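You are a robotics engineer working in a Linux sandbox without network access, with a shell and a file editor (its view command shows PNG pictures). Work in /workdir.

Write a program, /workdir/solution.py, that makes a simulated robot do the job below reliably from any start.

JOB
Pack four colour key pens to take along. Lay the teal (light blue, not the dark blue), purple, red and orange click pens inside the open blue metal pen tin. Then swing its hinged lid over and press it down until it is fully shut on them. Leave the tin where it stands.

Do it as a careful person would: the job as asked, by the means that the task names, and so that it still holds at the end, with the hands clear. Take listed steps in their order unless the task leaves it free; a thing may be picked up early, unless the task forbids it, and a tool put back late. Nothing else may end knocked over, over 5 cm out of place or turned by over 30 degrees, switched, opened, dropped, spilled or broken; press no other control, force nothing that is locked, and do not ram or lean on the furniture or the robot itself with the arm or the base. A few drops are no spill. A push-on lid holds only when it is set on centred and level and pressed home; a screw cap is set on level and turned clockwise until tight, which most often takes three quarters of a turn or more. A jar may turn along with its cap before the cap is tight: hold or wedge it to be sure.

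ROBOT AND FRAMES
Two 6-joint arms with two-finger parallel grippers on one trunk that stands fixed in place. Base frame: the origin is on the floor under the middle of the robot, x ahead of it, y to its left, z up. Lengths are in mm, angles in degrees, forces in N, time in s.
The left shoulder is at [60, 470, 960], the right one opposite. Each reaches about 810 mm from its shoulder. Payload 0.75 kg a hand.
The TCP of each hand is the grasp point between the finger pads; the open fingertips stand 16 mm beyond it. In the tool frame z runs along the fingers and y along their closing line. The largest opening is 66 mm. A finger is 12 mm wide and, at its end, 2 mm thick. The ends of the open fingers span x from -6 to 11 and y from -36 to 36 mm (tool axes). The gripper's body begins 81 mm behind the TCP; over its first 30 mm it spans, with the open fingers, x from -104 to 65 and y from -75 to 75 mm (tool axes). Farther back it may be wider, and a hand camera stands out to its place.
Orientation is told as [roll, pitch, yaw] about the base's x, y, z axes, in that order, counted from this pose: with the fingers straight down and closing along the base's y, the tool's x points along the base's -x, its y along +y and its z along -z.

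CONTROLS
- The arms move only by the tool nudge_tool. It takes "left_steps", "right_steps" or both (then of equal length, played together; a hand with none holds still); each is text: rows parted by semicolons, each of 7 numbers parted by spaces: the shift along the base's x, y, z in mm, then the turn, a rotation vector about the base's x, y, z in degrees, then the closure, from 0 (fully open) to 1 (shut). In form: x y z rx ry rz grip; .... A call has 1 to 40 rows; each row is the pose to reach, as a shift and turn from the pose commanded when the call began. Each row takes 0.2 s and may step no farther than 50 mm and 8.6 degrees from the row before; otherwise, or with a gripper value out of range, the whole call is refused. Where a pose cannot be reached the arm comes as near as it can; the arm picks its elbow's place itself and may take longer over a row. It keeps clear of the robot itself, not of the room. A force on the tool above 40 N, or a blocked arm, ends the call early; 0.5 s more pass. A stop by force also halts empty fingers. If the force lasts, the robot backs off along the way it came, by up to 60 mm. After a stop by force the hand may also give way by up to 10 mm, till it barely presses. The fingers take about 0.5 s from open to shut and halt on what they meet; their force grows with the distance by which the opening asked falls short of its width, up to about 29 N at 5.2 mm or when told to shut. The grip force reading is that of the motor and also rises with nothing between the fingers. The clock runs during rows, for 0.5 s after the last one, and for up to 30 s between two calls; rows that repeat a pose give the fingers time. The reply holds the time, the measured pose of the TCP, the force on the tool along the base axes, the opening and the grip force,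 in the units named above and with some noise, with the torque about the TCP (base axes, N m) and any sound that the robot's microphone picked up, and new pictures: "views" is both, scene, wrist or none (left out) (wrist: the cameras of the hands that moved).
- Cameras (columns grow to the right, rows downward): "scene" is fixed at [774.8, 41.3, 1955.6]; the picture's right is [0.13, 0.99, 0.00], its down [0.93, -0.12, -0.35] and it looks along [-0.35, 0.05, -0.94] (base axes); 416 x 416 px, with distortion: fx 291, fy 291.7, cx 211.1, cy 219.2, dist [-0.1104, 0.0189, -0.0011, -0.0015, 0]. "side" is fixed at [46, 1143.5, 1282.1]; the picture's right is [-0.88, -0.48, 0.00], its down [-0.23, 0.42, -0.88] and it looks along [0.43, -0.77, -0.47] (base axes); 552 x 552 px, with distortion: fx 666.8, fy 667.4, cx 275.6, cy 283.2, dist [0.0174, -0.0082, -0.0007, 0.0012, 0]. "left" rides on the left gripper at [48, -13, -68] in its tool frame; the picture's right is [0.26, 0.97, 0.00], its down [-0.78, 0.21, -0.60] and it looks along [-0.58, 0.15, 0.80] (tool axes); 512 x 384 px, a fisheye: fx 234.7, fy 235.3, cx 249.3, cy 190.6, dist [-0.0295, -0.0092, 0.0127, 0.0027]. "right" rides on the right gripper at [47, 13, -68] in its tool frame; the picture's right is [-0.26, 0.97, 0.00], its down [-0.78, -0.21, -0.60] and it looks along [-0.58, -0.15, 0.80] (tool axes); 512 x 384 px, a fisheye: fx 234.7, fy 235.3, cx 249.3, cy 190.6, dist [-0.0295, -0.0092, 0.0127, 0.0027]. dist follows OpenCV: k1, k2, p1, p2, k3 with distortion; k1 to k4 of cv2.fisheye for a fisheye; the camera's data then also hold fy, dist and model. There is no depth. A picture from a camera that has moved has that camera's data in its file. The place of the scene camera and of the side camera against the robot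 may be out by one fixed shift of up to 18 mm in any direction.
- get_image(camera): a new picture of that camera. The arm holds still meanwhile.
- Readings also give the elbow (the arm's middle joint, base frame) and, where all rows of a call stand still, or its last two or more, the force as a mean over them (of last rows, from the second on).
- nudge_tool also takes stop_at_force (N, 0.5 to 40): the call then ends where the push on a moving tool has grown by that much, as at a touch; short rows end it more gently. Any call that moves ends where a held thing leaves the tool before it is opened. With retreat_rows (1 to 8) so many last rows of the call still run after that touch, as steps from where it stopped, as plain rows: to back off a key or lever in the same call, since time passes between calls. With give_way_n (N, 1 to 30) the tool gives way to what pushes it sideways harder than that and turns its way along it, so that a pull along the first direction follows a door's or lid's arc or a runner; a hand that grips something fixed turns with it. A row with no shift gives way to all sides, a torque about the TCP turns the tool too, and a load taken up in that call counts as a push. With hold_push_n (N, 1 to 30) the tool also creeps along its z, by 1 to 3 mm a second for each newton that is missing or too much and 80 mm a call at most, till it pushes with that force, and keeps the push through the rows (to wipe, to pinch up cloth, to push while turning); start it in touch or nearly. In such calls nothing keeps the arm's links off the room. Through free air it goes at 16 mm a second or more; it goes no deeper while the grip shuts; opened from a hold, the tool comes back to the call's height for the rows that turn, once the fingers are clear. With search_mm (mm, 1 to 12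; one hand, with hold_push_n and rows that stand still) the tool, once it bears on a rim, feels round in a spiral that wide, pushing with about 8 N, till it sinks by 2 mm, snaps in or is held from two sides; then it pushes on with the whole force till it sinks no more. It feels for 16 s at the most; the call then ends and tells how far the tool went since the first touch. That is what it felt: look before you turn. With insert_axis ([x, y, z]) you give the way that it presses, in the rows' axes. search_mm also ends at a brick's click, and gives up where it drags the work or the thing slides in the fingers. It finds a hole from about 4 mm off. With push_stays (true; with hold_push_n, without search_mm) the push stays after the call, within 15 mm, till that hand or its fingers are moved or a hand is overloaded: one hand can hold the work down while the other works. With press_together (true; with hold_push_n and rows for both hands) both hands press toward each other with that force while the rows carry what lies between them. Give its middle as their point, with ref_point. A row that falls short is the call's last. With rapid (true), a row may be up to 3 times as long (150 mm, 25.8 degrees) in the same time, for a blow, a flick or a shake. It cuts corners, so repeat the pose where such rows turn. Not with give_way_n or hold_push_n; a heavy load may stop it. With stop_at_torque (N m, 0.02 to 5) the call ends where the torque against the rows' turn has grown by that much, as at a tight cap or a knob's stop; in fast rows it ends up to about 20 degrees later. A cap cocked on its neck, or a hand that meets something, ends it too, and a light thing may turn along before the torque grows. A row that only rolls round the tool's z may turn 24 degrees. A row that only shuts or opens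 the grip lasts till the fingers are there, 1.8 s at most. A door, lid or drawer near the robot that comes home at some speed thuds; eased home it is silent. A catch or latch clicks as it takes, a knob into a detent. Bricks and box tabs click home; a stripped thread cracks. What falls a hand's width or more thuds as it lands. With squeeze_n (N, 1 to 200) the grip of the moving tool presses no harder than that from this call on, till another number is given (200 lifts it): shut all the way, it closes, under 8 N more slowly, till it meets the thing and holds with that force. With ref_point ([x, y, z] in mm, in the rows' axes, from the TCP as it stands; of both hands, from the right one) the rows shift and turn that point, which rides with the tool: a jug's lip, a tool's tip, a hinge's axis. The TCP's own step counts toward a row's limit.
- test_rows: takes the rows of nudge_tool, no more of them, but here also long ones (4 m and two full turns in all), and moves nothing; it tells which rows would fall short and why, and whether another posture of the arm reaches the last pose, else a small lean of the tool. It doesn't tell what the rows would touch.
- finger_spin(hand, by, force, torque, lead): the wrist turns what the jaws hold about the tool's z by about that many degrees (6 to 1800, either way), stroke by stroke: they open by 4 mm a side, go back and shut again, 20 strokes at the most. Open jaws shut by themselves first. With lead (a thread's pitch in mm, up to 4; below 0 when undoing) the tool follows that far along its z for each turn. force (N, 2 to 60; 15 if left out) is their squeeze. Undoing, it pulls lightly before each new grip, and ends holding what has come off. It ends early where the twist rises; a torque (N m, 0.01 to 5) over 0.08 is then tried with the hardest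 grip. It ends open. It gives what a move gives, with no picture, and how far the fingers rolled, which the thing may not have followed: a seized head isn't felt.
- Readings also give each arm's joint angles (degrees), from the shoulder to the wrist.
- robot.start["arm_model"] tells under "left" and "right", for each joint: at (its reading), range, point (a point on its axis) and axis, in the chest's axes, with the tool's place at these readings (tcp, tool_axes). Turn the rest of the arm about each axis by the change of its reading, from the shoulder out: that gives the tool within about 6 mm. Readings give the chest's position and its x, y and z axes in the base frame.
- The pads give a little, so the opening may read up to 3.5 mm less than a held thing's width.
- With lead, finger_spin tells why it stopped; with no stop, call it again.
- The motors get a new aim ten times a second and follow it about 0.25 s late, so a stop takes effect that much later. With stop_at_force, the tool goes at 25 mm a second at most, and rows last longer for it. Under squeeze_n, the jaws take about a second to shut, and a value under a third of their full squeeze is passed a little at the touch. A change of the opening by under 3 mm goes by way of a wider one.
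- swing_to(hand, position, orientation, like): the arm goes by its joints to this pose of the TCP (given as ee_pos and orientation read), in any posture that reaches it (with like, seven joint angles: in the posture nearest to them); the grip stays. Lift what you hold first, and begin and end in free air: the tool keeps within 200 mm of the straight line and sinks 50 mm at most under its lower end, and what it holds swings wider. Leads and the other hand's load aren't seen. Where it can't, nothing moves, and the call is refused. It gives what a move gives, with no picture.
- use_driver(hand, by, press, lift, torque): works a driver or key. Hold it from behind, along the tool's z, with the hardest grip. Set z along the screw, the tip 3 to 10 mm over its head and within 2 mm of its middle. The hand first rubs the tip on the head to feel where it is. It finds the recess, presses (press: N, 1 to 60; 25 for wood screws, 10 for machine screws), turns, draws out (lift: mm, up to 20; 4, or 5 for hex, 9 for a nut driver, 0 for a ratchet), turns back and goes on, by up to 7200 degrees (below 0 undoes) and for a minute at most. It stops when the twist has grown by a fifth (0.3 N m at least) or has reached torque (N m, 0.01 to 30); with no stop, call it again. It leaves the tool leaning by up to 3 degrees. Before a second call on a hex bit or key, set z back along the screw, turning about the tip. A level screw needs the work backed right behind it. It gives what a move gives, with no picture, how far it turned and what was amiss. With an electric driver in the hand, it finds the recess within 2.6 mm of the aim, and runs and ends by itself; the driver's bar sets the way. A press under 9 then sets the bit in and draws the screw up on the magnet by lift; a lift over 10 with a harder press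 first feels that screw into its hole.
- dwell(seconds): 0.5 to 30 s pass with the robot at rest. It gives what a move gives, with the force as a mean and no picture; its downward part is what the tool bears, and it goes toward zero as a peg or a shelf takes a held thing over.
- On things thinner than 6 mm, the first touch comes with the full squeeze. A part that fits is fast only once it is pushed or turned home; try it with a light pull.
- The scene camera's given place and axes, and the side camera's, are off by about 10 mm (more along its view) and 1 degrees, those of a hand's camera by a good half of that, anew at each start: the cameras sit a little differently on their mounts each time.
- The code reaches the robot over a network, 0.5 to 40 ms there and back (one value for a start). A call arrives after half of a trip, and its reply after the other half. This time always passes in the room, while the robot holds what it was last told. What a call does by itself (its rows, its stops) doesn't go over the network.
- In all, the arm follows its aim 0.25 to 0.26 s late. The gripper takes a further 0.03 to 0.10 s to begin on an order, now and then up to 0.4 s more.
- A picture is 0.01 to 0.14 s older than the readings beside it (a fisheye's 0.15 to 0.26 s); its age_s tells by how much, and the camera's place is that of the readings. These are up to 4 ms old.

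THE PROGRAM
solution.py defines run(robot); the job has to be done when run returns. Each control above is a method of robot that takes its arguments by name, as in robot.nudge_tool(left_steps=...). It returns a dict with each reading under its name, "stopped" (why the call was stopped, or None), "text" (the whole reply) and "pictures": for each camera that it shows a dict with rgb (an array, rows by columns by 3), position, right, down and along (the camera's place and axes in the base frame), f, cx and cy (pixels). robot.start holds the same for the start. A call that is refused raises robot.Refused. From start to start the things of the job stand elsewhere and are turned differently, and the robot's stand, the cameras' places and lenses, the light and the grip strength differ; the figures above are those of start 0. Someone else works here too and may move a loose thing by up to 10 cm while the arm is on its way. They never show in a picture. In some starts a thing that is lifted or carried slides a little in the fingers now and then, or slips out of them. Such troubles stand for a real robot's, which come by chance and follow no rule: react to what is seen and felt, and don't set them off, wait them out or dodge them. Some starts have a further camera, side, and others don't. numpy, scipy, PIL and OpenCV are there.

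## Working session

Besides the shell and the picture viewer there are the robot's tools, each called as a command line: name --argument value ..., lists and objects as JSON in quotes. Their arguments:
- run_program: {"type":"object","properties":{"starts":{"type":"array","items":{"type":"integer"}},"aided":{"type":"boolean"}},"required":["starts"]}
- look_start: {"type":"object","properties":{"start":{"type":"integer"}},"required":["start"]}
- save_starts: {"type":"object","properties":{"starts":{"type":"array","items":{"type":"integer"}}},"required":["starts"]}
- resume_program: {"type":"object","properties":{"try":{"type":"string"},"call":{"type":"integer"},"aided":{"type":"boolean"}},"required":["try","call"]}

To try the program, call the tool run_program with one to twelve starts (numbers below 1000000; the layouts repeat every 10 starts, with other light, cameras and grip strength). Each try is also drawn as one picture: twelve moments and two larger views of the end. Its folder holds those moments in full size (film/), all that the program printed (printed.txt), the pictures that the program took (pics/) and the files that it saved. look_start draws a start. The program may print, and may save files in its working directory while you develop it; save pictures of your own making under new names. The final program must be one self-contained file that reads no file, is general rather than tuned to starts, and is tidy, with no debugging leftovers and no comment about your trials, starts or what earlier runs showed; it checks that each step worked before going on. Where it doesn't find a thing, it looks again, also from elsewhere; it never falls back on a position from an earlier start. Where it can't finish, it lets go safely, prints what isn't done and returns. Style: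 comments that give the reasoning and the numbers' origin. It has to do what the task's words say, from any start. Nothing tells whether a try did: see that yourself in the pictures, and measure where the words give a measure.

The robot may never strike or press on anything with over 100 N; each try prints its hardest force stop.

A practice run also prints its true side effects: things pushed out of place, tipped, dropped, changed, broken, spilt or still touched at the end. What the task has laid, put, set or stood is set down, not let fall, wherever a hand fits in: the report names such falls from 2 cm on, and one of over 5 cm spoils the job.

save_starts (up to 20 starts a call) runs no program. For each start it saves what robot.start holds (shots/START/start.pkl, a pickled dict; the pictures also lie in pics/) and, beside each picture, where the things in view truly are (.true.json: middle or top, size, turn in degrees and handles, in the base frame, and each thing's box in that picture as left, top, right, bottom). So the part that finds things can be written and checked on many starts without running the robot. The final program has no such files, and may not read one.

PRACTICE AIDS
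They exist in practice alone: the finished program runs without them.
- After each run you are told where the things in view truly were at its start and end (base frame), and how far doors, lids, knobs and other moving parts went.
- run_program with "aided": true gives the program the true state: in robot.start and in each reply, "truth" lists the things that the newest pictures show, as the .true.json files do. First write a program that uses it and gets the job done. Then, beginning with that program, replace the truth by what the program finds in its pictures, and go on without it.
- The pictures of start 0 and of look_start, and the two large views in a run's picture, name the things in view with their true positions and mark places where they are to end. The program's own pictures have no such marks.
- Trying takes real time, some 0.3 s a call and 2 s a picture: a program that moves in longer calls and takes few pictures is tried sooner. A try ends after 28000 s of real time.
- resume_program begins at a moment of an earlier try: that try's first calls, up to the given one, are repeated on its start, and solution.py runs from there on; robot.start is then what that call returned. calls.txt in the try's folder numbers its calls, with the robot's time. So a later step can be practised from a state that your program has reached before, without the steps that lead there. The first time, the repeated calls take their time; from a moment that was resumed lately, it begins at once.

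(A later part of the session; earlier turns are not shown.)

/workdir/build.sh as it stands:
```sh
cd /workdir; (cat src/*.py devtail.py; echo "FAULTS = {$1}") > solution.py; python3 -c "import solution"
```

run_program --starts '[212,215,213,216]' --aided true

```text
start 212: the program ran to its end; ended at 283 s after 169 calls; force stops 0; side effects: none; picture: runs/022_start212/film.png
truly, at the start (base frame, mm): teal click pen middle [598.0, -463.0, 765.0], turned 113.0 degrees; pen tin top [422.0, -527.0, 764.0], turned 22.0 degrees; purple click pen middle [343.0, -862.0, 765.0], turned 19.0 degrees; orange click pen middle [340.0, -710.0, 765.0], turned -47.0 degrees; red click pen middle [718.0, -377.0, 765.0], turned -174.0 degrees; pen tin lid middle [401.0, -475.0, 821.0], turned to 115.0 degrees (shut 0.0, open 115.0); pen tin middle [422.0, -527.0, 772.0], turned 22.0 degrees; orange pen button middle [296.0, -664.0, 765.0], slid to -0.0 (shut 0.0, open 8.0); orange pen clip middle [309.0, -678.0, 772.0], turned to -0.0 degrees (shut 0.0, open 9.0); teal pen clip middle [615.0, -504.0, 772.0], turned to -0.0 degrees (shut 0.0, open 9.0)
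truly, at the end (base frame, mm): teal click pen middle [408.0, -504.0, 769.0], turned -160.0 degrees; pen tin top [423.0, -528.0, 764.0], turned 22.0 degrees; purple click pen middle [416.0, -512.0, 769.0], turned 20.0 degrees; orange click pen middle [430.0, -541.0, 769.0], turned 23.0 degrees; red click pen middle [417.0, -526.0, 769.0], turned -158.0 degrees; pen tin lid middle [424.0, -529.0, 786.0], turned to -0.0 degrees (shut 0.0, open 115.0); orange pen clip middle [388.0, -558.0, 777.0], turned to -0.0 degrees (shut 0.0, open 9.0); pen tin middle [423.0, -528.0, 772.0], turned 22.0 degrees; teal pen clip middle [448.0, -483.0, 773.0], turned to -0.0 degrees (shut 0.0, open 9.0); purple pen clip middle [377.0, -534.0, 766.0], turned to -0.0 degrees (shut 0.0, open 9.0); orange pen button middle [371.0, -566.0, 769.0], slid to -0.0 (shut 0.0, open 8.0); purple pen button middle [356.0, -534.0, 769.0], slid to -0.0 (shut 0.0, open 8.0); blue pen clip middle [579.0, -701.0, 769.0], turned to -0.0 degrees (shut 0.0, open 9.0); lime green pen clip middle [576.0, -700.0, 765.0], turned to -0.0 degrees (shut 0.0, open 9.0); lime green click pen middle [545.0, -733.0, 765.0], turned -124.0 degrees; blue click pen middle [557.0, -741.0, 765.0], turned -127.0 degrees
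truly, parts that move: pen tin lid turns from 0 (shut) to 115 (open) degrees: 115 at the start, -0 to 115 on the way, -0 at the end; orange pen button slides from 0 (shut) to 8 (open) mm: -0 at the start, -0 to -0 on the way, -0 at the end; orange pen clip turns from 0 (shut) to 9 (open) degrees: -0 at the start, -0 to -0 on the way, -0 at the end; teal pen clip turns from 0 (shut) to 9 (open) degrees: -0 at the start, -0 to -0 on the way, -0 at the end; blue pen clip turns from 0 (shut) to 9 (open) degrees: -0 at the start, -0 to -0 on the way, -0 at the end; lime green pen clip turns from 0 (shut) to 9 (open) degrees: -0 at the start, -0 to -0 on the way, -0 at the end; brown pen button slides from 0 (shut) to 8 (open) mm: -0 at the start, -0 to -0 on the way, -0 at the end; green pen clip turns from 0 (shut) to 9 (open) degrees: -0 at the start, -0 to -0 on the way, -0 at the end
The four pens lie in the tin, and its lid is shut.
real 605 s cpu 38 s calls 170

start 215: the program ran to its end; ended at 336 s after 194 calls; force stops 0; side effects: none; picture: runs/022_start215/film.png
truly, at the start (base frame, mm): teal click pen middle [483.0, 588.0, 765.0], turned 38.0 degrees; pen tin top [526.0, 457.0, 764.0], turned -131.0 degrees; purple click pen middle [718.0, 481.0, 765.0], turned -155.0 degrees; orange click pen middle [617.0, 368.0, 765.0], turned 153.0 degrees; red click pen middle [490.0, 735.0, 765.0], turned -142.0 degrees; pen tin lid middle [569.0, 420.0, 821.0], turned to 115.0 degrees (shut 0.0, open 115.0); teal pen clip middle [447.0, 561.0, 772.0], turned to -0.0 degrees (shut 0.0, open 9.0); pen tin middle [526.0, 457.0, 772.0], turned -131.0 degrees
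truly, at the end (base frame, mm): teal click pen middle [541.0, 443.0, 769.0], turned 44.0 degrees; pen tin top [527.0, 457.0, 764.0], turned -131.0 degrees; purple click pen middle [524.0, 445.0, 769.0], turned -136.0 degrees; orange click pen middle [512.0, 472.0, 769.0], turned 45.0 degrees; red click pen middle [519.0, 458.0, 769.0], turned -134.0 degrees; pen tin lid middle [526.0, 458.0, 786.0], turned to -0.0 degrees (shut 0.0, open 115.0); red pen clip middle [553.0, 488.0, 775.0], turned to -0.0 degrees (shut 0.0, open 9.0); purple pen clip middle [551.0, 482.0, 769.0], turned to -0.0 degrees (shut 0.0, open 9.0); pen tin middle [527.0, 457.0, 772.0], turned -131.0 degrees; purple pen button middle [570.0, 490.0, 769.0], slid to -0.0 (shut 0.0, open 8.0); red pen button middle [563.0, 504.0, 769.0], slid to -0.0 (shut 0.0, open 8.0); orange pen clip middle [475.0, 445.0, 769.0], turned to -0.0 degrees (shut 0.0, open 9.0); teal pen clip middle [505.0, 416.0, 766.0], turned to -0.0 degrees (shut 0.0, open 9.0); lime green pen button middle [609.0, 651.0, 765.0], slid to -0.0 (shut 0.0, open 8.0); lime green click pen middle [662.0, 616.0, 765.0], turned -34.0 degrees; lime green pen clip middle [629.0, 647.0, 765.0], turned to -0.0 degrees (shut 0.0, open 9.0)
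truly, parts that move: pen tin lid turns from 0 (shut) to 115 (open) degrees: 115 at the start, -0 to 115 on the way, -0 at the end; teal pen clip turns from 0 (shut) to 9 (open) degrees: -0 at the start, -0 to -0 on the way, -0 at the end; orange pen clip turns from 0 (shut) to 9 (open) degrees: -0 at the start, -0 to -0 on the way, -0 at the end; lime green pen button slides from 0 (shut) to 8 (open) mm: -0 at the start, -0 to -0 on the way, -0 at the end; blue pen clip turns from 0 (shut) to 9 (open) degrees: -0 at the start, -0 to -0 on the way, -0 at the end; lime green pen clip turns from 0 (shut) to 9 (open) degrees: -0 at the start, -0 to -0 on the way, -0 at the end; blue pen button slides from 0 (shut) to 8 (open) mm: 3.5 at the start, 3.5 to 3.5 on the way, 3.5 at the end; purple pen clip turns from 0 (shut) to 9 (open) degrees: -0 at the start, -0 to -0 on the way, -0 at the end
The four pens lie in the tin, and its lid is shut.
real 706 s cpu 44 s calls 195

start 213: the program ran to its end; ended at 292 s after 170 calls; force stops 0; side effects: none; picture: runs/022_start213/film.png
truly, at the start (base frame, mm): teal click pen middle [301.0, 931.0, 765.0], turned 138.0 degrees; pen tin top [477.0, 540.0, 764.0], turned 46.0 degrees; purple click pen middle [701.0, 586.0, 765.0], turned 54.0 degrees; orange click pen middle [619.0, 416.0, 765.0], turned 11.0 degrees; red click pen middle [436.0, 815.0, 765.0], turned -11.0 degrees; pen tin lid middle [437.0, 580.0, 821.0], turned to 115.0 degrees (shut 0.0, open 115.0); pen tin middle [477.0, 540.0, 772.0], turned 46.0 degrees; orange pen button middle [556.0, 403.0, 765.0], slid to -0.0 (shut 0.0, open 8.0); orange pen clip middle [575.0, 407.0, 772.0], turned to -0.0 degrees (shut 0.0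, open 9.0)
truly, at the end (base frame, mm): teal click pen middle [456.0, 561.0, 769.0], turned 45.0 degrees; pen tin top [477.0, 540.0, 764.0], turned 46.0 degrees; purple click pen middle [461.0, 551.0, 769.0], turned -135.0 degrees; orange click pen middle [482.0, 538.0, 769.0], turned 46.0 degrees; red click pen middle [473.0, 548.0, 769.0], turned 45.0 degrees; pen tin lid middle [478.0, 539.0, 786.0], turned to -0.0 degrees (shut 0.0, open 115.0); purple pen clip middle [492.0, 583.0, 776.0], turned to -0.0 degrees (shut 0.0, open 9.0); pen tin middle [477.0, 540.0, 772.0], turned 46.0 degrees; orange pen clip middle [446.0, 511.0, 766.0], turned to -0.0 degrees (shut 0.0, open 9.0); orange pen button middle [437.0, 492.0, 769.0], slid to -0.0 (shut 0.0, open 8.0); lime green click pen middle [592.0, 686.0, 765.0], turned -34.0 degrees; blue pen clip middle [560.0, 720.0, 769.0], turned to -0.0 degrees (shut 0.0, open 9.0); blue click pen middle [599.0, 698.0, 765.0], turned -37.0 degrees; green pen clip middle [547.0, 843.0, 769.0], turned to -0.0 degrees (shut 0.0, open 9.0); brown click pen middle [578.0, 860.0, 765.0], turned 47.0 degrees; green click pen middle [572.0, 881.0, 765.0], turned 49.0 degrees
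truly, parts that move: pen tin lid turns from 0 (shut) to 115 (open) degrees: 115 at the start, -0 to 115 on the way, -0 at the end; orange pen button slides from 0 (shut) to 8 (open) mm: -0 at the start, -0 to -0 on the way, -0 at the end; orange pen clip turns from 0 (shut) to 9 (open) degrees: -0 at the start, -0 to -0 on the way, -0 at the end; blue pen clip turns from 0 (shut) to 9 (open) degrees: -0 at the start, -0 to -0 on the way, -0 at the end; purple pen clip turns from 0 (shut) to 9 (open) degrees: -0 at the start, -0 to -0 on the way, -0 at the end; red pen clip turns from 0 (shut) to 9 (open) degrees: -0 at the start, -0 to -0 on the way, -0 at the end; green pen clip turns from 0 (shut) to 9 (open) degrees: -0 at the start, -0 to -0 on the way, -0 at the end; teal pen clip turns from 0 (shut) to 9 (open) degrees: -0 at the start, -0 to -0 on the way, -0 at the end
The four pens lie in the tin, and its lid is shut.
real 619 s cpu 40 s calls 171

start 216: the program ran to its end; ended at 293 s after 173 calls; force stops 0; side effects: none; picture: runs/022_start216/film.png
truly, at the start (base frame, mm): teal click pen middle [732.0, -457.0, 765.0], turned -39.0 degrees; pen tin top [510.0, -540.0, 764.0], turned 172.0 degrees; purple click pen middle [368.0, -779.0, 765.0], turned 153.0 degrees; orange click pen middle [374.0, -647.0, 765.0], turned -90.0 degrees; red click pen middle [635.0, -331.0, 765.0], turned 149.0 degrees; pen tin lid middle [502.0, -595.0, 821.0], turned to 115.0 degrees (shut 0.0, open 115.0); orange pen clip middle [374.0, -603.0, 772.0], turned to -0.0 degrees (shut 0.0, open 9.0); pen tin middle [510.0, -540.0, 772.0], turned 172.0 degrees; red pen clip middle [674.0, -354.0, 772.0], turned to -0.0 degrees (shut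 0.0, open 9.0); teal pen clip middle [697.0, -429.0, 772.0], turned to -0.0 degrees (shut 0.0, open 9.0); red pen button middle [690.0, -364.0, 765.0], slid to -0.0 (shut 0.0, open 8.0); lime green pen button middle [651.0, -610.0, 765.0], slid to -0.0 (shut 0.0, open 8.0); lime green click pen middle [616.0, -663.0, 765.0], turned -124.0 degrees; lime green pen clip middle [646.0, -630.0, 765.0], turned to -0.0 degrees (shut 0.0, open 9.0); blue pen clip middle [650.0, -631.0, 769.0], turned to -0.0 degrees (shut 0.0, open 9.0); blue pen button middle [664.0, -622.0, 765.0], slid to 3.5 (shut 0.0, open 8.0)
truly, at the end (base frame, mm): teal click pen middle [502.0, -565.0, 769.0], turned 175.0 degrees; pen tin top [512.0, -539.0, 764.0], turned 172.0 degrees; purple click pen middle [506.0, -547.0, 769.0], turned 175.0 degrees; orange click pen middle [509.0, -515.0, 769.0], turned 172.0 degrees; red click pen middle [504.0, -534.0, 769.0], turned 175.0 degrees; pen tin lid middle [512.0, -538.0, 786.0], turned to -0.0 degrees (shut 0.0, open 115.0); pen tin middle [512.0, -539.0, 772.0], turned 172.0 degrees; teal pen clip middle [546.0, -577.0, 769.0], turned to -0.0 degrees (shut 0.0, open 9.0); purple pen clip middle [551.0, -544.0, 766.0], turned to -0.0 degrees (shut 0.0, open 9.0); red pen clip middle [549.0, -531.0, 766.0], turned to -0.0 degrees (shut 0.0, open 9.0); red pen button middle [568.0, -539.0, 769.0], slid to -0.0 (shut 0.0, open 8.0); purple pen button middle [569.0, -553.0, 769.0], slid to -0.0 (shut 0.0, open 8.0); orange pen clip middle [554.0, -514.0, 766.0], turned to -0.0 degrees (shut 0.0, open 9.0); lime green pen button middle [651.0, -610.0, 765.0], slid to -0.0 (shut 0.0, open 8.0); lime green click pen middle [616.0, -663.0, 765.0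], turned -124.0 degrees; blue pen clip middle [650.0, -631.0, 769.0], turned to -0.0 degrees (shut 0.0, open 9.0)
truly, parts that move: pen tin lid turns from 0 (shut) to 115 (open) degrees: 115 at the start, -0 to 115 on the way, -0 at the end; orange pen clip turns from 0 (shut) to 9 (open) degrees: -0 at the start, -0 to -0 on the way, -0 at the end; red pen clip turns from 0 (shut) to 9 (open) degrees: -0 at the start, -0 to -0 on the way, -0 at the end; teal pen clip turns from 0 (shut) to 9 (open) degrees: -0 at the start, -0 to -0 on the way, -0 at the end; red pen button slides from 0 (shut) to 8 (open) mm: -0 at the start, -0 to -0 on the way, -0 at the end; lime green pen button slides from 0 (shut) to 8 (open) mm: -0 at the start, -0 to -0 on the way, -0 at the end; lime green pen clip turns from 0 (shut) to 9 (open) degrees: -0 at the start, -0 to -0 on the way, -0 at the end; blue pen clip turns from 0 (shut) to 9 (open) degrees: -0 at the start, -0 to -0 on the way, -0 at the end
The four pens lie in the tin, and its lid is shut.
real 616 s cpu 36 s calls 174
```

```bash
cd /workdir; for d in runs/022_*; do echo $d; grep -h "calib\|survey" $d/dbg.txt; grep -h "desk within" $d/dbg.txt | awk '{printf "%d ", $4}'; echo; grep -h "press\|  tin" $d/dbg.txt | tail -4; done; cat runs/022_start215/dbg.txt | tail -42
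```

```text
runs/022_start212
[24] calibration 2767 gains [121.4 100.   89.7]
[24] survey tin [ 422.7 -518.1   22.8  115. ] 0.98515135
0 0 0 0 0 0 131 62 
[136]   tin [ 0.5 -1.2 -0.4  0.9] 0.98
[151]   tin [ 0.5 -1.6 -0.4  0.9] 0.98
[164]   press 1 [-0.7  1.8 -1.5] True
[169]   tin [0.  0.  0.  3.4] 0.96
runs/022_start213
[24] calibration 2371 gains [102.9 100.  100.2]
[24] survey tin [488.  534.3  44.8 115. ] 0.9809376
0 0 0 91 0 47 174 31 
[137]   tin [-0.2  0.   0.  -0.4] 0.97
[152]   tin [ 0.1  0.   0.2 -0.4] 0.98
[165]   press 1 [0.3 1.4 0.1] True
[170]   tin [ 0.6  1.4  0.  -1.6] 0.97
runs/022_start215
[24] calibration 1789 gains [ 99.2 100.  101.2]
[24] survey tin [513.7 471.2 231.  115. ] 0.9866323
0 0 16 0 0 0 4 45 12 
[161]   tin [-0.6 -0.6  0.4  0. ] 0.98
[176]   tin [1.  1.5 0.  0. ] 0.98
[189]   press 1 [-0.1 -0.2 -0.6] True
[194]   tin [ 1.4 -0.6  0.   3. ] 0.97
runs/022_start216
[24] calibration 1959 gains [106.1 100.   97.4]
[24] survey tin [ 509.  -545.9  171.8  115. ] 0.9750321
0 0 0 22 0 59 0 62 
[140]   tin [-0.4  0.   0.1  0.4] 0.98
[155]   tin [ 0.4  0.  -0.4  0. ] 0.97
[168]   press 1 [ 2.1  0.1 -0.5] True
[173]   tin [ 1.4 -1.1  0.   2.1] 0.97
[83]   shut 8.6 [ 2.6 -0.1  0.2]
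[88]   tin [0. 0. 0. 0.] 0.97
[97]   tin [ 0. -1.  0.  0.] 0.98
[97]   lane 6 15 (-12, 17) room -0.6
[102]   desk within 0.0
[105]   down 5 [-1.6  0.2  0.2]
[106]   down 0 [-0.8  0.2 -2.5]
[112]   tin [ 1.8  0.6 -0.2  0. ] 0.98
[112]     teal [ 76.2  11.9 -68.   27.5] q 0.99
[112]     purple [-64.5  19.1  78.4  -5.2] q 0.99
[115]   desk within 0.0
[115] red [473.3 751.6 765. ] q 0.99 [3, 180, 0, 0, 30.0, 0.0] cost 0.0
[120]   near [ 1.5  1.  -0. ] -0.2 q 1.00
[123]   shut 8.9 [-1.3  2.7 -1.1]
[128]   tin [-0.6 -0.6  0.   0. ] 0.98
[128]   lane -11 6 (-16, 18) room 1.1
[133]   desk within 4.25
[136]   down 5 [0.4 0.9 0.3]
[137]   down 0 [-0.4  1.5  1.2]
[143]   tin [ 0.   1.2 -0.4  0.4] 0.98
[143]     teal [ 75.9  13.8 -68.6  25.5] q 0.99
[143]     purple [-66.7  10.3  77.6  -4.3] q 1.00
[143]     red [-71.1  -9.5  73.8 -14.4] q 1.00
[143]     orange [-14.  205.8  24.1  65.9] q 0.74
[146]   desk within 45.253906
[146] orange [612.3 383.3 765. ] q 0.99 [13, 0, -7, -4, 30.0, 0.3] cost 0.7
[152]   near [-4.2  1.6 -0. ] 0.2 q 0.81
[155]   shut 8.7 [ 0.3 -0.   0.2]
[161]   tin [-0.6 -0.6  0.4  0. ] 0.98
[161]   lane -16 0 (-16, 18) room 9.8
[166]   desk within 12.808594
[169]   down 5 [ 1.7 -1.7 -4. ]
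[176]   tin [1.  1.5 0.  0. ] 0.98
[176]     teal [ 76.5  13.8 -68.   25.7] q 0.99
[176]     purple [-65.6  12.1  78.8  -0.8] q 1.00
[176]     red [-71.9  -5.4  73.1  -7.4] q 1.00
[176]     orange [ 73.1 -26.8 -71.4 -14.4] q 1.00
[189]    [sound] 189 heard: click
[189]   press 1 [-0.1 -0.2 -0.6] True
[194]   tin [ 1.4 -0.6  0.   3. ] 0.97
[194] PRINT The four pens lie in the tin, and its lid is shut.
[194] PRINT real 706 s cpu 44 s calls 195
```

View /workdir/runs/022_start212/film.png

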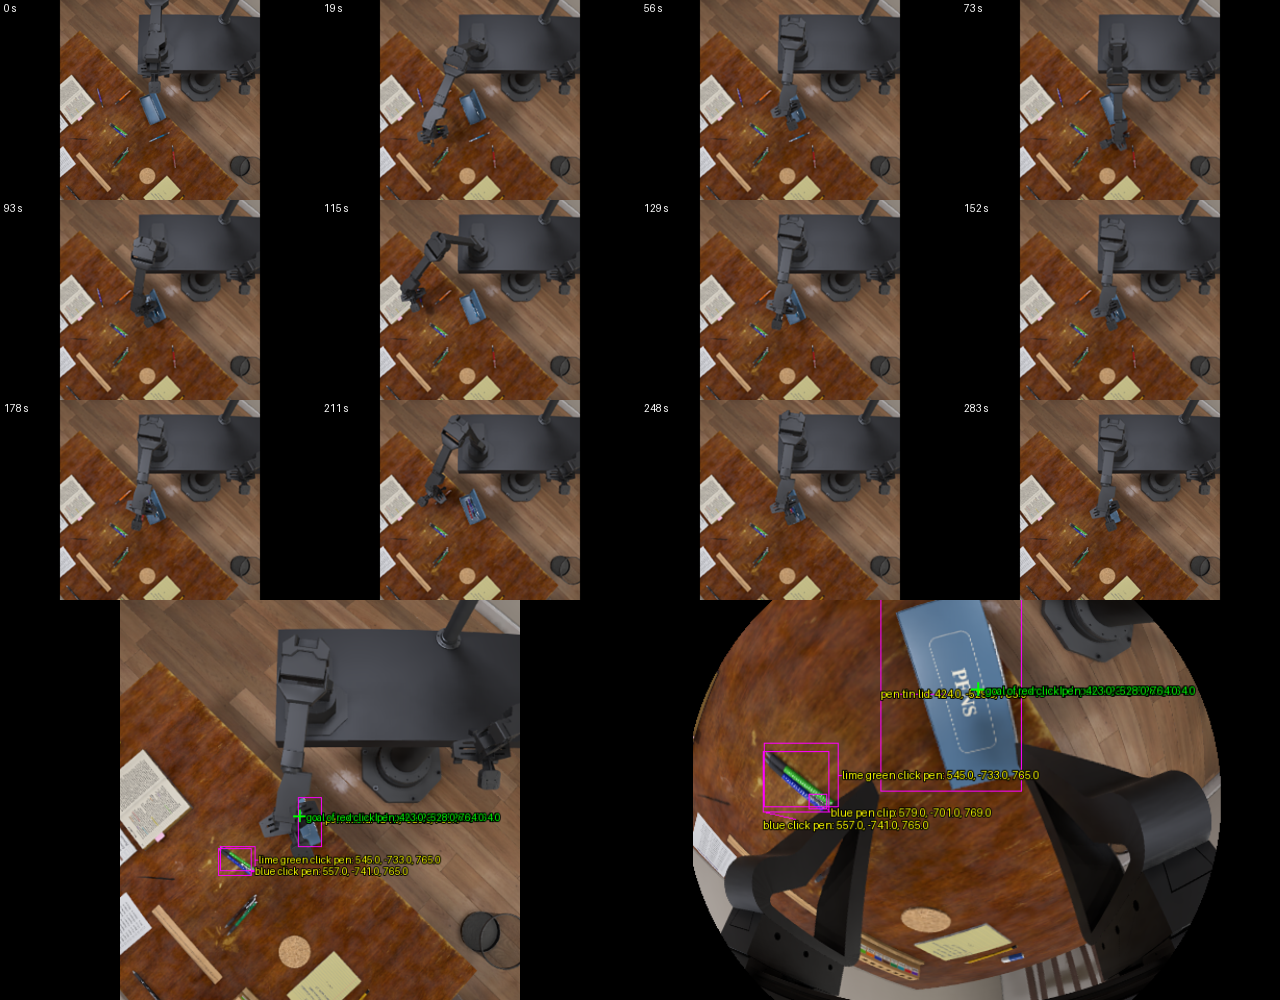

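```bash
cd /workdir && sh build.sh "1:'desk', 3:'tin', 5:26, 7:'tin'" && tail -1 solution.py
```

```text
FAULTS = {1:'desk', 3:'tin', 5:26, 7:'tin'}
```

run_program --starts '[220,221,224,227]' --aided true

```text
start 220: the program ran to its end; ended at 387 s after 234 calls; force stops 0; side effects: none; picture: runs/023_start220/film.png
truly, at the start (base frame, mm): teal click pen middle [316.0, 693.0, 765.0], turned -134.0 degrees; pen tin top [559.0, 503.0, 764.0], turned 58.0 degrees; purple click pen middle [713.0, 506.0, 765.0], turned -112.0 degrees; orange click pen middle [632.0, 328.0, 765.0], turned -32.0 degrees; red click pen middle [422.0, 556.0, 765.0], turned 166.0 degrees; pen tin lid middle [511.0, 533.0, 821.0], turned to 115.0 degrees (shut 0.0, open 115.0); red pen clip middle [465.0, 546.0, 772.0], turned to -0.0 degrees (shut 0.0, open 9.0); pen tin middle [559.0, 503.0, 772.0], turned 58.0 degrees; orange pen button middle [578.0, 362.0, 765.0], slid to -0.0 (shut 0.0, open 8.0); orange pen clip middle [595.0, 352.0, 772.0], turned to -0.0 degrees (shut 0.0, open 9.0); teal pen clip middle [347.0, 725.0, 772.0], turned to -0.0 degrees (shut 0.0, open 9.0); teal pen button middle [360.0, 739.0, 765.0], slid to -0.0 (shut 0.0, open 8.0)
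truly, at the end (base frame, mm): teal click pen middle [545.0, 505.0, 769.0], turned -119.0 degrees; pen tin top [559.0, 503.0, 764.0], turned 59.0 degrees; purple click pen middle [549.0, 538.0, 769.0], turned 61.0 degrees; orange click pen middle [570.0, 498.0, 769.0], turned 57.0 degrees; red click pen middle [555.0, 499.0, 769.0], turned -120.0 degrees; pen tin lid middle [560.0, 502.0, 786.0], turned to -0.0 degrees (shut 0.0, open 115.0); teal pen clip middle [572.0, 541.0, 773.0], turned to -0.0 degrees (shut 0.0, open 9.0); teal pen button middle [576.0, 561.0, 769.0], slid to -0.0 (shut 0.0, open 8.0); pen tin middle [559.0, 503.0, 772.0], turned 59.0 degrees; orange pen clip middle [542.0, 463.0, 775.0], turned to -0.0 degrees (shut 0.0, open 9.0); purple pen clip middle [521.0, 502.0, 766.0], turned to -0.0 degrees (shut 0.0, open 9.0); purple pen button middle [518.0, 482.0, 769.0], slid to -0.0 (shut 0.0, open 8.0); orange pen button middle [536.0, 444.0, 769.0], slid to -0.0 (shut 0.0, open 8.0); lime green pen button middle [610.0, 651.0, 765.0], slid to -0.0 (shut 0.0, open 8.0); lime green click pen middle [663.0, 616.0, 765.0], turned -34.0 degrees; blue pen clip middle [631.0, 650.0, 769.0], turned to -0.0 degrees (shut 0.0, open 9.0)
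truly, parts that move: pen tin lid turns from 0 (shut) to 115 (open) degrees: 115 at the start, -0 to 115 on the way, -0 at the end; red pen clip turns from 0 (shut) to 9 (open) degrees: -0 at the start, -0 to -0 on the way, -0 at the end; orange pen button slides from 0 (shut) to 8 (open) mm: -0 at the start, -0 to -0 on the way, -0 at the end; orange pen clip turns from 0 (shut) to 9 (open) degrees: -0 at the start, -0 to -0 on the way, -0 at the end; teal pen clip turns from 0 (shut) to 9 (open) degrees: -0 at the start, -0 to -0 on the way, -0 at the end; teal pen button slides from 0 (shut) to 8 (open) mm: -0 at the start, -0 to -0 on the way, -0 at the end; lime green pen button slides from 0 (shut) to 8 (open) mm: -0 at the start, -0 to -0 on the way, -0 at the end; blue pen clip turns from 0 (shut) to 9 (open) degrees: -0 at the start, -0 to -0 on the way, -0 at the end
teal pen: the pen left the fingers
purple pen: the pen left the fingers
The four pens lie in the tin, and its lid is shut.
real 771 s cpu 47 s calls 235

start 221: the program ran to its end; ended at 368 s after 222 calls; force stops 0; side effects: none; picture: runs/023_start221/film.png
truly, at the start (base frame, mm): teal click pen middle [695.0, -461.0, 765.0], turned -62.0 degrees; pen tin top [506.0, -575.0, 764.0], turned 144.0 degrees; purple click pen middle [439.0, -823.0, 765.0], turned -167.0 degrees; orange click pen middle [362.0, -612.0, 765.0], turned 2.0 degrees; red click pen middle [578.0, -400.0, 765.0], turned 67.0 degrees; pen tin lid middle [472.0, -620.0, 821.0], turned to 115.0 degrees (shut 0.0, open 115.0); orange pen clip middle [317.0, -613.0, 772.0], turned to -0.0 degrees (shut 0.0, open 9.0); pen tin middle [506.0, -575.0, 772.0], turned 144.0 degrees;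 teal pen clip middle [674.0, -421.0, 772.0], turned to -0.0 degrees (shut 0.0, open 9.0); blue pen clip middle [579.0, -701.0, 769.0], turned to -0.0 degrees (shut 0.0, open 9.0); lime green click pen middle [545.0, -733.0, 765.0], turned -124.0 degrees
truly, at the end (base frame, mm): teal click pen middle [487.0, -603.0, 769.0], turned -36.0 degrees; pen tin top [503.0, -579.0, 764.0], turned 144.0 degrees; purple click pen middle [497.0, -595.0, 769.0], turned 144.0 degrees; orange click pen middle [518.0, -564.0, 769.0], turned -35.0 degrees; red click pen middle [501.0, -583.0, 769.0], turned -34.0 degrees; pen tin lid middle [504.0, -578.0, 786.0], turned to -0.0 degrees (shut 0.0, open 115.0); pen tin middle [503.0, -579.0, 772.0], turned 144.0 degrees; orange pen clip middle [485.0, -532.0, 766.0], turned to -0.0 degrees (shut 0.0, open 9.0); blue pen clip middle [579.0, -701.0, 769.0], turned to -0.0 degrees (shut 0.0, open 9.0); lime green pen clip middle [576.0, -700.0, 765.0], turned to -0.0 degrees (shut 0.0, open 9.0); lime green click pen middle [545.0, -733.0, 765.0], turned -124.0 degrees; blue click pen middle [557.0, -741.0, 765.0], turned -127.0 degrees; green pen clip middle [702.0, -689.0, 769.0], turned to -0.0 degrees (shut 0.0, open 9.0); brown click pen middle [719.0, -719.0, 765.0], turned -43.0 degrees; green click pen middle [740.0, -713.0, 765.0], turned -41.0 degrees; coaster middle [841.0, -544.0, 763.0], turned -135.0 degrees
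truly, parts that move: pen tin lid turns from 0 (shut) to 115 (open) degrees: 115 at the start, -0 to 115 on the way, -0 at the end; orange pen clip turns from 0 (shut) to 9 (open) degrees: -0 at the start, -0 to -0 on the way, -0 at the end; teal pen clip turns from 0 (shut) to 9 (open) degrees: -0 at the start, -0 to -0 on the way, -0 at the end; blue pen clip turns from 0 (shut) to 9 (open) degrees: -0 at the start, -0 to -0 on the way, -0 at the end; purple pen clip turns from 0 (shut) to 9 (open) degrees: -0 at the start, -0 to -0 on the way, -0 at the end; green pen clip turns from 0 (shut) to 9 (open) degrees: -0 at the start, -0 to -0 on the way, -0 at the end; red pen clip turns from 0 (shut) to 9 (open) degrees: -0 at the start, -0 to -0 on the way, -0 at the end; tabbed bible pages turns from 0 (shut) to 180 (open) degrees: -0 at the start, -0 to -0 on the way, -0 at the end
teal pen: the pen left the fingers
purple pen: the pen left the fingers
The four pens lie in the tin, and its lid is shut.
real 740 s cpu 49 s calls 223

start 224: the program ran to its end; ended at 440 s after 262 calls; force stops 1, the hardest at 40 N; side effects: none; picture: runs/023_start224/film.png
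truly, at the start (base frame, mm): teal click pen middle [699.0, -452.0, 765.0], turned -117.0 degrees; pen tin top [421.0, -562.0, 764.0], turned 126.0 degrees; purple click pen middle [415.0, -861.0, 765.0], turned -172.0 degrees; orange click pen middle [236.0, -674.0, 765.0], turned 20.0 degrees; red click pen middle [614.0, -584.0, 765.0], turned 19.0 degrees; pen tin lid middle [375.0, -595.0, 821.0], turned to 115.0 degrees (shut 0.0, open 115.0); pen tin middle [421.0, -562.0, 772.0], turned 126.0 degrees; orange pen clip middle [194.0, -689.0, 772.0], turned to -0.0 degrees (shut 0.0, open 9.0); orange pen button middle [176.0, -696.0, 765.0], slid to -0.0 (shut 0.0, open 8.0); red pen button middle [553.0, -604.0, 765.0], slid to -0.0 (shut 0.0, open 8.0); red pen clip middle [571.0, -598.0, 772.0], turned to -0.0 degrees (shut 0.0, open 9.0)
truly, at the end (base frame, mm): teal click pen middle [394.0, -577.0, 771.0], turned 126.0 degrees; pen tin top [422.0, -564.0, 764.0], turned 126.0 degrees; purple click pen middle [448.0, -555.0, 769.0], turned 123.0 degrees; orange click pen middle [432.0, -563.0, 769.0], turned -54.0 degrees; red click pen middle [405.0, -575.0, 769.0], turned -54.0 degrees; pen tin lid middle [423.0, -564.0, 786.0], turned to -0.0 degrees (shut 0.0, open 115.0); pen tin middle [422.0, -564.0, 772.0], turned 126.0 degrees; teal pen clip middle [420.0, -613.0, 766.0], turned to -0.0 degrees (shut 0.0, open 9.0); red pen clip middle [382.0, -537.0, 775.0], turned to -0.0 degrees (shut 0.0, open 9.0); purple pen clip middle [479.0, -588.0, 768.0], turned to -0.0 degrees (shut 0.0, open 9.0); orange pen clip middle [411.0, -523.0, 766.0], turned to -0.0 degrees (shut 0.0, open 9.0); orange pen button middle [394.0, -512.0, 769.0], slid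 to -0.0 (shut 0.0, open 8.0); red pen button middle [368.0, -523.0, 769.0], slid to -0.0 (shut 0.0, open 8.0); lime green pen button middle [580.0, -680.0, 765.0], slid to -0.0 (shut 0.0, open 8.0); blue pen clip middle [579.0, -701.0, 769.0], turned to -0.0 degrees (shut 0.0, open 9.0); lime green click pen middle [545.0, -733.0, 765.0], turned -124.0 degrees
truly, parts that move: pen tin lid turns from 0 (shut) to 115 (open) degrees: 115 at the start, -0 to 115 on the way, -0 at the end; orange pen clip turns from 0 (shut) to 9 (open) degrees: -0 at the start, -0 to -0 on the way, -0 at the end; orange pen button slides from 0 (shut) to 8 (open) mm: -0 at the start, -0 to -0 on the way, -0 at the end; red pen button slides from 0 (shut) to 8 (open) mm: -0 at the start, -0 to -0 on the way, -0 at the end; red pen clip turns from 0 (shut) to 9 (open) degrees: -0 at the start, -0 to -0 on the way, -0 at the end; lime green pen button slides from 0 (shut) to 8 (open) mm: -0 at the start, -0 to -0 on the way, -0 at the end; blue pen clip turns from 0 (shut) to 9 (open) degrees: -0 at the start, -0 to -0 on the way, -0 at the end; purple pen clip turns from 0 (shut) to 9 (open) degrees: -0 at the start, -0 to -0 on the way, -0 at the end
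teal pen: the pen left the fingers
purple pen: the pen left the fingers
   [stop] 145 stopped in row 1 (right hand): the force on the tool passed its limit at 40 N (the reading
purple pen: the pen was no longer where it had been seen
purple pen: the pen was no longer where it had been seen
The four pens lie in the tin, and its lid is shut.
real 880 s cpu 59 s calls 263

start 227: the program ran to its end; ended at 469 s after 288 calls; force stops 1, the hardest at 40 N; side effects: none; picture: runs/023_start227/film.png
truly, at the start (base frame, mm): teal click pen middle [421.0, 812.0, 765.0], turned -177.0 degrees; pen tin top [496.0, 526.0, 764.0], turned 139.0 degrees; purple click pen middle [713.0, 579.0, 765.0], turned -16.0 degrees; orange click pen middle [672.0, 365.0, 765.0], turned -154.0 degrees; red click pen middle [278.0, 657.0, 765.0], turned -25.0 degrees; pen tin lid middle [459.0, 484.0, 821.0], turned to 115.0 degrees (shut 0.0, open 115.0); pen tin middle [496.0, 526.0, 772.0], turned 139.0 degrees; red pen clip middle [238.0, 676.0, 772.0], turned to -0.0 degrees (shut 0.0, open 9.0)
truly, at the end (base frame, mm): teal click pen middle [472.0, 504.0, 769.0], turned 142.0 degrees; pen tin top [493.0, 522.0, 764.0], turned 140.0 degrees; purple click pen middle [476.0, 514.0, 769.0], turned 142.0 degrees; orange click pen middle [496.0, 536.0, 769.0], turned 141.0 degrees; red click pen middle [493.0, 517.0, 769.0], turned -36.0 degrees; pen tin lid middle [494.0, 523.0, 786.0], turned to -0.0 degrees (shut 0.0, open 115.0); orange pen button middle [546.0, 495.0, 769.0], slid to -0.0 (shut 0.0, open 8.0); orange pen clip middle [527.0, 502.0, 766.0], turned to -0.0 degrees (shut 0.0, open 9.0); teal pen clip middle [503.0, 472.0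, 773.0], turned to -0.0 degrees (shut 0.0, open 9.0); purple pen clip middle [516.0, 492.0, 766.0], turned to -0.0 degrees (shut 0.0, open 9.0); pen tin middle [493.0, 522.0, 772.0], turned 140.0 degrees; lime green click pen middle [593.0, 689.0, 765.0], turned -32.0 degrees; blue click pen middle [600.0, 700.0, 765.0], turned -36.0 degrees; blue pen clip middle [560.0, 721.0, 769.0], turned to -0.0 degrees (shut 0.0, open 9.0); lime green pen clip middle [559.0, 719.0, 764.0], turned to -0.0 degrees (shut 0.0, open 9.0); lime green pen button middle [539.0, 723.0, 765.0], slid to -0.0 (shut 0.0, open 8.0)
truly, parts that move: pen tin lid turns from 0 (shut) to 115 (open) degrees: 115 at the start, -0 to 115 on the way, -0 at the end; red pen clip turns from 0 (shut) to 9 (open) degrees: -0 at the start, -0 to -0 on the way, -0 at the end; purple pen clip turns from 0 (shut) to 9 (open) degrees: -0 at the start, -0 to -0 on the way, -0 at the end; blue pen clip turns from 0 (shut) to 9 (open) degrees: -0 at the start, -0 to -0 on the way, -0 at the end; orange pen clip turns from 0 (shut) to 9 (open) degrees: -0 at the start, -0 to -0 on the way, -0 at the end; orange pen button slides from 0 (shut) to 8 (open) mm: -0 at the start, -0 to -0 on the way, -0 at the end; teal pen clip turns from 0 (shut) to 9 (open) degrees: -0 at the start, -0 to -0 on the way, -0 at the end; green pen clip turns from 0 (shut) to 9 (open) degrees: -0 at the start, -0 to -0 on the way, -0 at the end
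teal pen: the pen left the fingers
purple pen: the pen left the fingers
   [stop] 153 stopped in row 1 (left hand): the force on the tool passed its limit at 40 N (the readings
orange pen: the pen left the fingers
The four pens lie in the tin, and its lid is shut.
real 959 s cpu 52 s calls 289
```

```bash
cd /workdir && for s in 224 227; do echo == $s; grep -v "  tin \[\|desk within\|down\|lane" runs/023_start$s/dbg.txt | cut -c1-150; done
```

```text
== 224
[24] calibration 2674 gains [ 99.2 100.  100.7]
[24] survey tin [ 417.  -558.5  126.4  115. ] 0.97763073
[27]     teal [ -35.2 -353.8 -103.1 -225.6] q 0.86
[27]     orange [ 39.5 288.1  -3.1 149.5] q 0.88
[30] teal [ 696.  -442.2  765. ] q 0.96 [13, 180, -14, -12, 30.0, 0.0] cost 1.4
[35]   near [ 0.4  1.5 -0. ] 0.1 q 0.89
[38]   shut 8.5 [ 0.5  1.1 -0.1]
[40] FAULT drop
[41]    [sound] 41 heard: thud
[42] PRINT teal pen: the pen left the fingers
[45]     teal [ -21.9 -347.2  -94.2 -221.5] q 0.87
[45]     orange [ 39.7 288.2  -3.2 149.7] q 0.92
[54]   measured ['0.98', '0.99'] [ 682.7 -437.6  768.5] -113.9 -0.0
[54]   measured ['0.96', '0.98'] [ 683.  -436.9  768.5] -113.9 -0.1
[54] teal [ 683.  -436.9  765. ] q 1.00 [13, 180, -14, -8, 30.0, 0.0] cost 0.9
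[59]   near [ 2.2  1.2 -0. ] -0.4 q 1.00
[62]   shut 8.9 [ 0.2 -0.2 -0.3]
[82]     teal [-70.8  21.2  74.1  17. ] q 0.98
[82]     orange [ 40.7 288.7  -2.4 150.3] q 0.86
[85] purple [ 417.1 -857.3  765. ] q 1.00 [3, 180, 0, 0, 30.0, 0.0] cost 0.0
[90]   near [1.4 0.4 0. ] -0.3 q 0.99
[93]   shut 8.7 [-0.2 -0.7 -0.9]
[98] FAULT drop
[99]    [sound] 99 heard: thud
[100] PRINT purple pen: the pen left the fingers
[103]     teal [-71.2  20.9  73.8  17.5] q 0.98
[103]     purple [-81.8 -28.8  60.2   0.9] q 0.99
[103]     orange [ 39.4 288.2  -3.2 149.6] q 0.91
[106] red [ 608.3 -580.   765. ] q 0.99 [3, 0, 0, 0, 30.0, 0.0] cost 0.0
[111]   near [1.  0.2 0. ] 0.2 q 0.98
[114]   shut 8.5 [-0.5  1.7 -1.1]
[134]     teal [-71.   23.4  73.9  26.5] q 0.98
[134]     purple [-82.3 -29.   59.8   0. ] q 0.99
[134]     red [ 76.1   8.5 -68.9  10.4] q 0.99
[134]     orange [ 39.6 289.   -2.8 150.4] q 0.89
[137] orange [ 230.8 -672.9  765. ] q 0.98 [3, 0, 0, 0, 30.0, 0.0] cost 0.0
[142]   near [1.3 0.6 0. ] 0.0 q 0.98
[145] PRINT    [stop] 145 stopped in row 1 (right hand): the force on the tool passed its limit at 40 N (the reading
[146]   shut 8.7 [ 0.  -2.5  0.1]
[148] FAULT slide 26
[167]     teal [-71.9  25.9  73.   32.3] q 0.99
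[167]     purple [  27.6   -9.3 -115.7  -31. ] q 0.81
[167]     red [ 74.7  22.8 -69.7   9.3] q 0.99
[167]     orange [ 98.8  -4.7 -46.1   0.8] q 0.95
[176]   measured ['0.79', None] [ 460.  -581.7  765. ] -45.1 0.0
[176]   measured ['0.79', None] [ 460.  -581.7  765. ] -45.1 0.0
[176] purple [ 460.  -581.7  769. ] q 1.00 [-47, 180, -7, 0, 14.0, 0.0] cost 34.1
[182] PRINT purple pen: the pen was no longer where it had been seen
[187]     teal [-71.1  26.   73.8  32. ] q 0.99
[187]     purple [  27.3   -9.3 -116.   -31.3] q 0.82
[187]     red [ 74.4  22.8 -70.    9.1] q 1.00
[187]     orange [ 99.   -4.2 -45.9   0.5] q 0.97
[196]   measured ['0.80', '0.87'] [ 459.5 -580.9  769.2] -43.6 -1.8
[196]   measured ['0.80', '0.87'] [ 459.4 -580.8  769.3] -43.6 -1.8
[196] purple [ 459.4 -580.8  769. ] q 1.00 [-47, 180, 7, 4, 14.0, 0.0] cost 31.0
[202] PRINT purple pen: the pen was no longer where it had been seen
[207]     teal [-71.9  26.2  73.   31.7] q 0.99
[207]     purple [  27.3   -8.9 -115.8  -32.1] q 0.79
[207]     red [ 74.8  22.8 -69.5   8.9] q 1.00
[207]     orange [ 99.   -7.2 -45.7   2.8] q 0.95
[216]   measured ['0.95', '0.92'] [ 403.6 -536.3  776.1] -54.0 -1.6
[216]   measured ['1.00', '0.99'] [ 402.7 -534.9  776.3] -54.0 -1.6
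[216] orange [ 402.7 -534.9  776.3] q 1.00 [-7, 0, 0, -8, 14.0, 0.0] cost 7.5
[221]   near [-0.1  0.3 -0. ] -1.1 q 1.00
[224]   shut 8.9 [ 2.3 -2.   3.4]
[244]     teal [-70.5  30.2  74.5  31.6] q 0.96
[244]     purple [-83.9 -24.3  61.1 -28.9] q 0.99
[244]     red [ 76.   22.8 -68.9  17. ] q 1.00
[244]     orange [ 69.1   1.4 -75.8  -3.8] q 1.00
[257]    [sound] 257 heard: click
[257]   press 1 [ 2.9  3.2 -1.8] True
[262] PRINT The four pens lie in the tin, and its lid is shut.
[262] PRINT real 880 s cpu 59 s calls 263
== 227
[24] calibration 2679 gains [ 97.6 100.  100.7]
[24] survey tin [500.  531.2 139.8 115. ] 0.9852026
[27]     orange [-267.9  -64.4 -209.7   68.4] q 0.94
[30] teal [426.6 816.5 765. ] q 0.89 [3, 180, 0, 0, 30.0, 0.0] cost 0.0
[35]   near [ 1.3  0.2 -0. ] -0.5 q 0.99
[38]   shut 8.7 [-0.8 -0.1 -0.4]
[40] FAULT drop
[41]    [sound] 41 heard: thud
[42] PRINT teal pen: the pen left the fingers
[45]     orange [-267.8  -64.  -209.7   68.8] q 0.92
[54]   measured ['0.99', '0.94'] [430.3 818.1 763.9] -176.9 4.8
[54]   measured ['0.99', '0.95'] [430.3 818.1 763.9] -176.9 4.8
[54] teal [430.3 818.1 763.9] q 1.00 [3, 180, 0, 0, 30.0, 0.0] cost 0.0
[59]   near [ 0.5  0.2 -0. ] -1.1 q 0.98
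[62]   shut 8.7 [ 0.4 -2.   1.1]
[82]     teal [-72.6  16.7  72.3  19.3] q 0.98
[82]     orange [-268.5  -65.6 -210.5   67.3] q 0.90
[85] purple [716.5 585.8 765. ] q 0.96 [-7, 180, 21, -12, 30.0, 0.0] cost 2.0
[91]   near [-3.8  0.1  0. ] -0.9 q 0.88
[94]   shut 8.4 [ 2.3 -0.6 -0.6]
[100] FAULT drop
[102] PRINT purple pen: the pen left the fingers
[105]     teal [-71.5  21.3  73.3  29.1] q 0.98
[105]     purple [ -42.8  -80.4   91.7 -134.8] q 1.00
[105]     orange [-268.1  -64.4 -209.8   68.3] q 0.92
[114]   measured ['0.99', '1.00'] [552.8 629.8 765.2] 117.8 0.1
[114]   measured ['0.99', '1.00'] [552.8 629.8 765.2] 117.8 0.1
[114] purple [552.8 629.8 765. ] q 1.00 [3, 180, 0, 0, 30.0, 0.0] cost 0.0
[119]   near [ 1.4 -1.4 -0. ] -0.0 q 0.98
[122]   shut 8.7 [ 0.7  0.7 -0.7]
[142]     teal [-71.6  25.1  73.4  27.5] q 0.94
[142]     purple [-69.2  13.6  75.8  16.6] q 0.99
[142]     orange [-268.7  -64.6 -210.4   68.2] q 0.92
[145] red [278.5 661.5 765. ] q 1.00 [3, 0, 0, 0, 30.0, 0.0] cost 0.0
[150]   near [ 2.  -1.2 -0. ] 0.4 q 0.96
[153] PRINT    [stop] 153 stopped in row 1 (left hand): the force on the tool passed its limit at 40 N (the readings
[154]   shut 8.8 [ 0.8 -1.2  0.1]
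[156] FAULT slide 26
[175]     teal [-72.   24.7  73.   28.2] q 0.93
[175]     purple [-69.4  14.5  75.5  18.9] q 0.99
[175]     red [100.8   2.5 -44.2   2.2] q 0.94
[175]     orange [-268.9  -65.7 -210.3   66.9] q 0.91
[184]   measured ['0.92', '0.91'] [477.5 547.4 777.3] -41.5 -4.8
[184]   measured ['0.99', '1.00'] [476.3 548.4 777.4] -41.5 -4.8
[184] red [476.3 548.4 777.4] q 1.00 [-7, 0, -7, -8, 14.0, 0.0] cost 5.3
[189]   near [-0.1  0.2  0. ] 1.0 q 0.96
[192]   shut 9.1 [-0.8  0.7 -1.4]
[212]     teal [-71.6  24.9  73.4  28.6] q 0.98
[212]     purple [-68.8  13.8  76.1  18.5] q 0.99
[212]     red [ 72.4  -1.8 -72.6  -3.2] q 0.99
[212]     orange [-268.8  -64.7 -208.7   67.3] q 0.92
[215] orange [682.7 374.2 765. ] q 0.96 [13, 180, -14, -4, 30.0, 0.0] cost 0.6
[220]   near [0.8 1.4 0. ] -0.7 q 0.96
[223]   shut 8.8 [ 0.4 -1.7 -0.5]
[228] FAULT drop
[229]    [sound] 229 heard: thud
[230] PRINT orange pen: the pen left the fingers
[233]     teal [-71.8  24.6  73.1  29.2] q 0.97
[233]     purple [-69.4  13.8  75.5  18.1] q 0.99
[233]     red [ 72.   -1.7 -73.   -3.3] q 1.00
[233]     orange [ -13.9 -169.   103.9  -84.4] q 0.98
[242]   measured ['0.99', '0.99'] [543.7 655.  766.9] 175.5 -1.4
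[242]   measured ['0.99', '0.98'] [544.1 655.  766.9] 175.5 -1.4
[242] orange [544.1 655.  765. ] q 1.00 [3, 180, 0, 0, 30.0, 0.0] cost 0.0
[247]   near [ 1.6  0.5 -0. ] 0.2 q 0.99
[250]   shut 8.6 [-0.8  0.4 -0.6]
[270]     teal [-71.6  24.6  73.4  28.9] q 0.93
[270]     purple [-68.9  13.8  76.   19.5] q 0.99
[270]     red [ 72.2  10.3 -72.3  -1.6] q 1.00
[270]     orange [-69.7 -13.6  75.3 -11.5] q 1.00
[283]    [sound] 283 heard: click
[283]   press 1 [ 2.1  1.9 -1.8] True
[288] PRINT The four pens lie in the tin, and its lid is shut.
[288] PRINT real 959 s cpu 52 s calls 289
```

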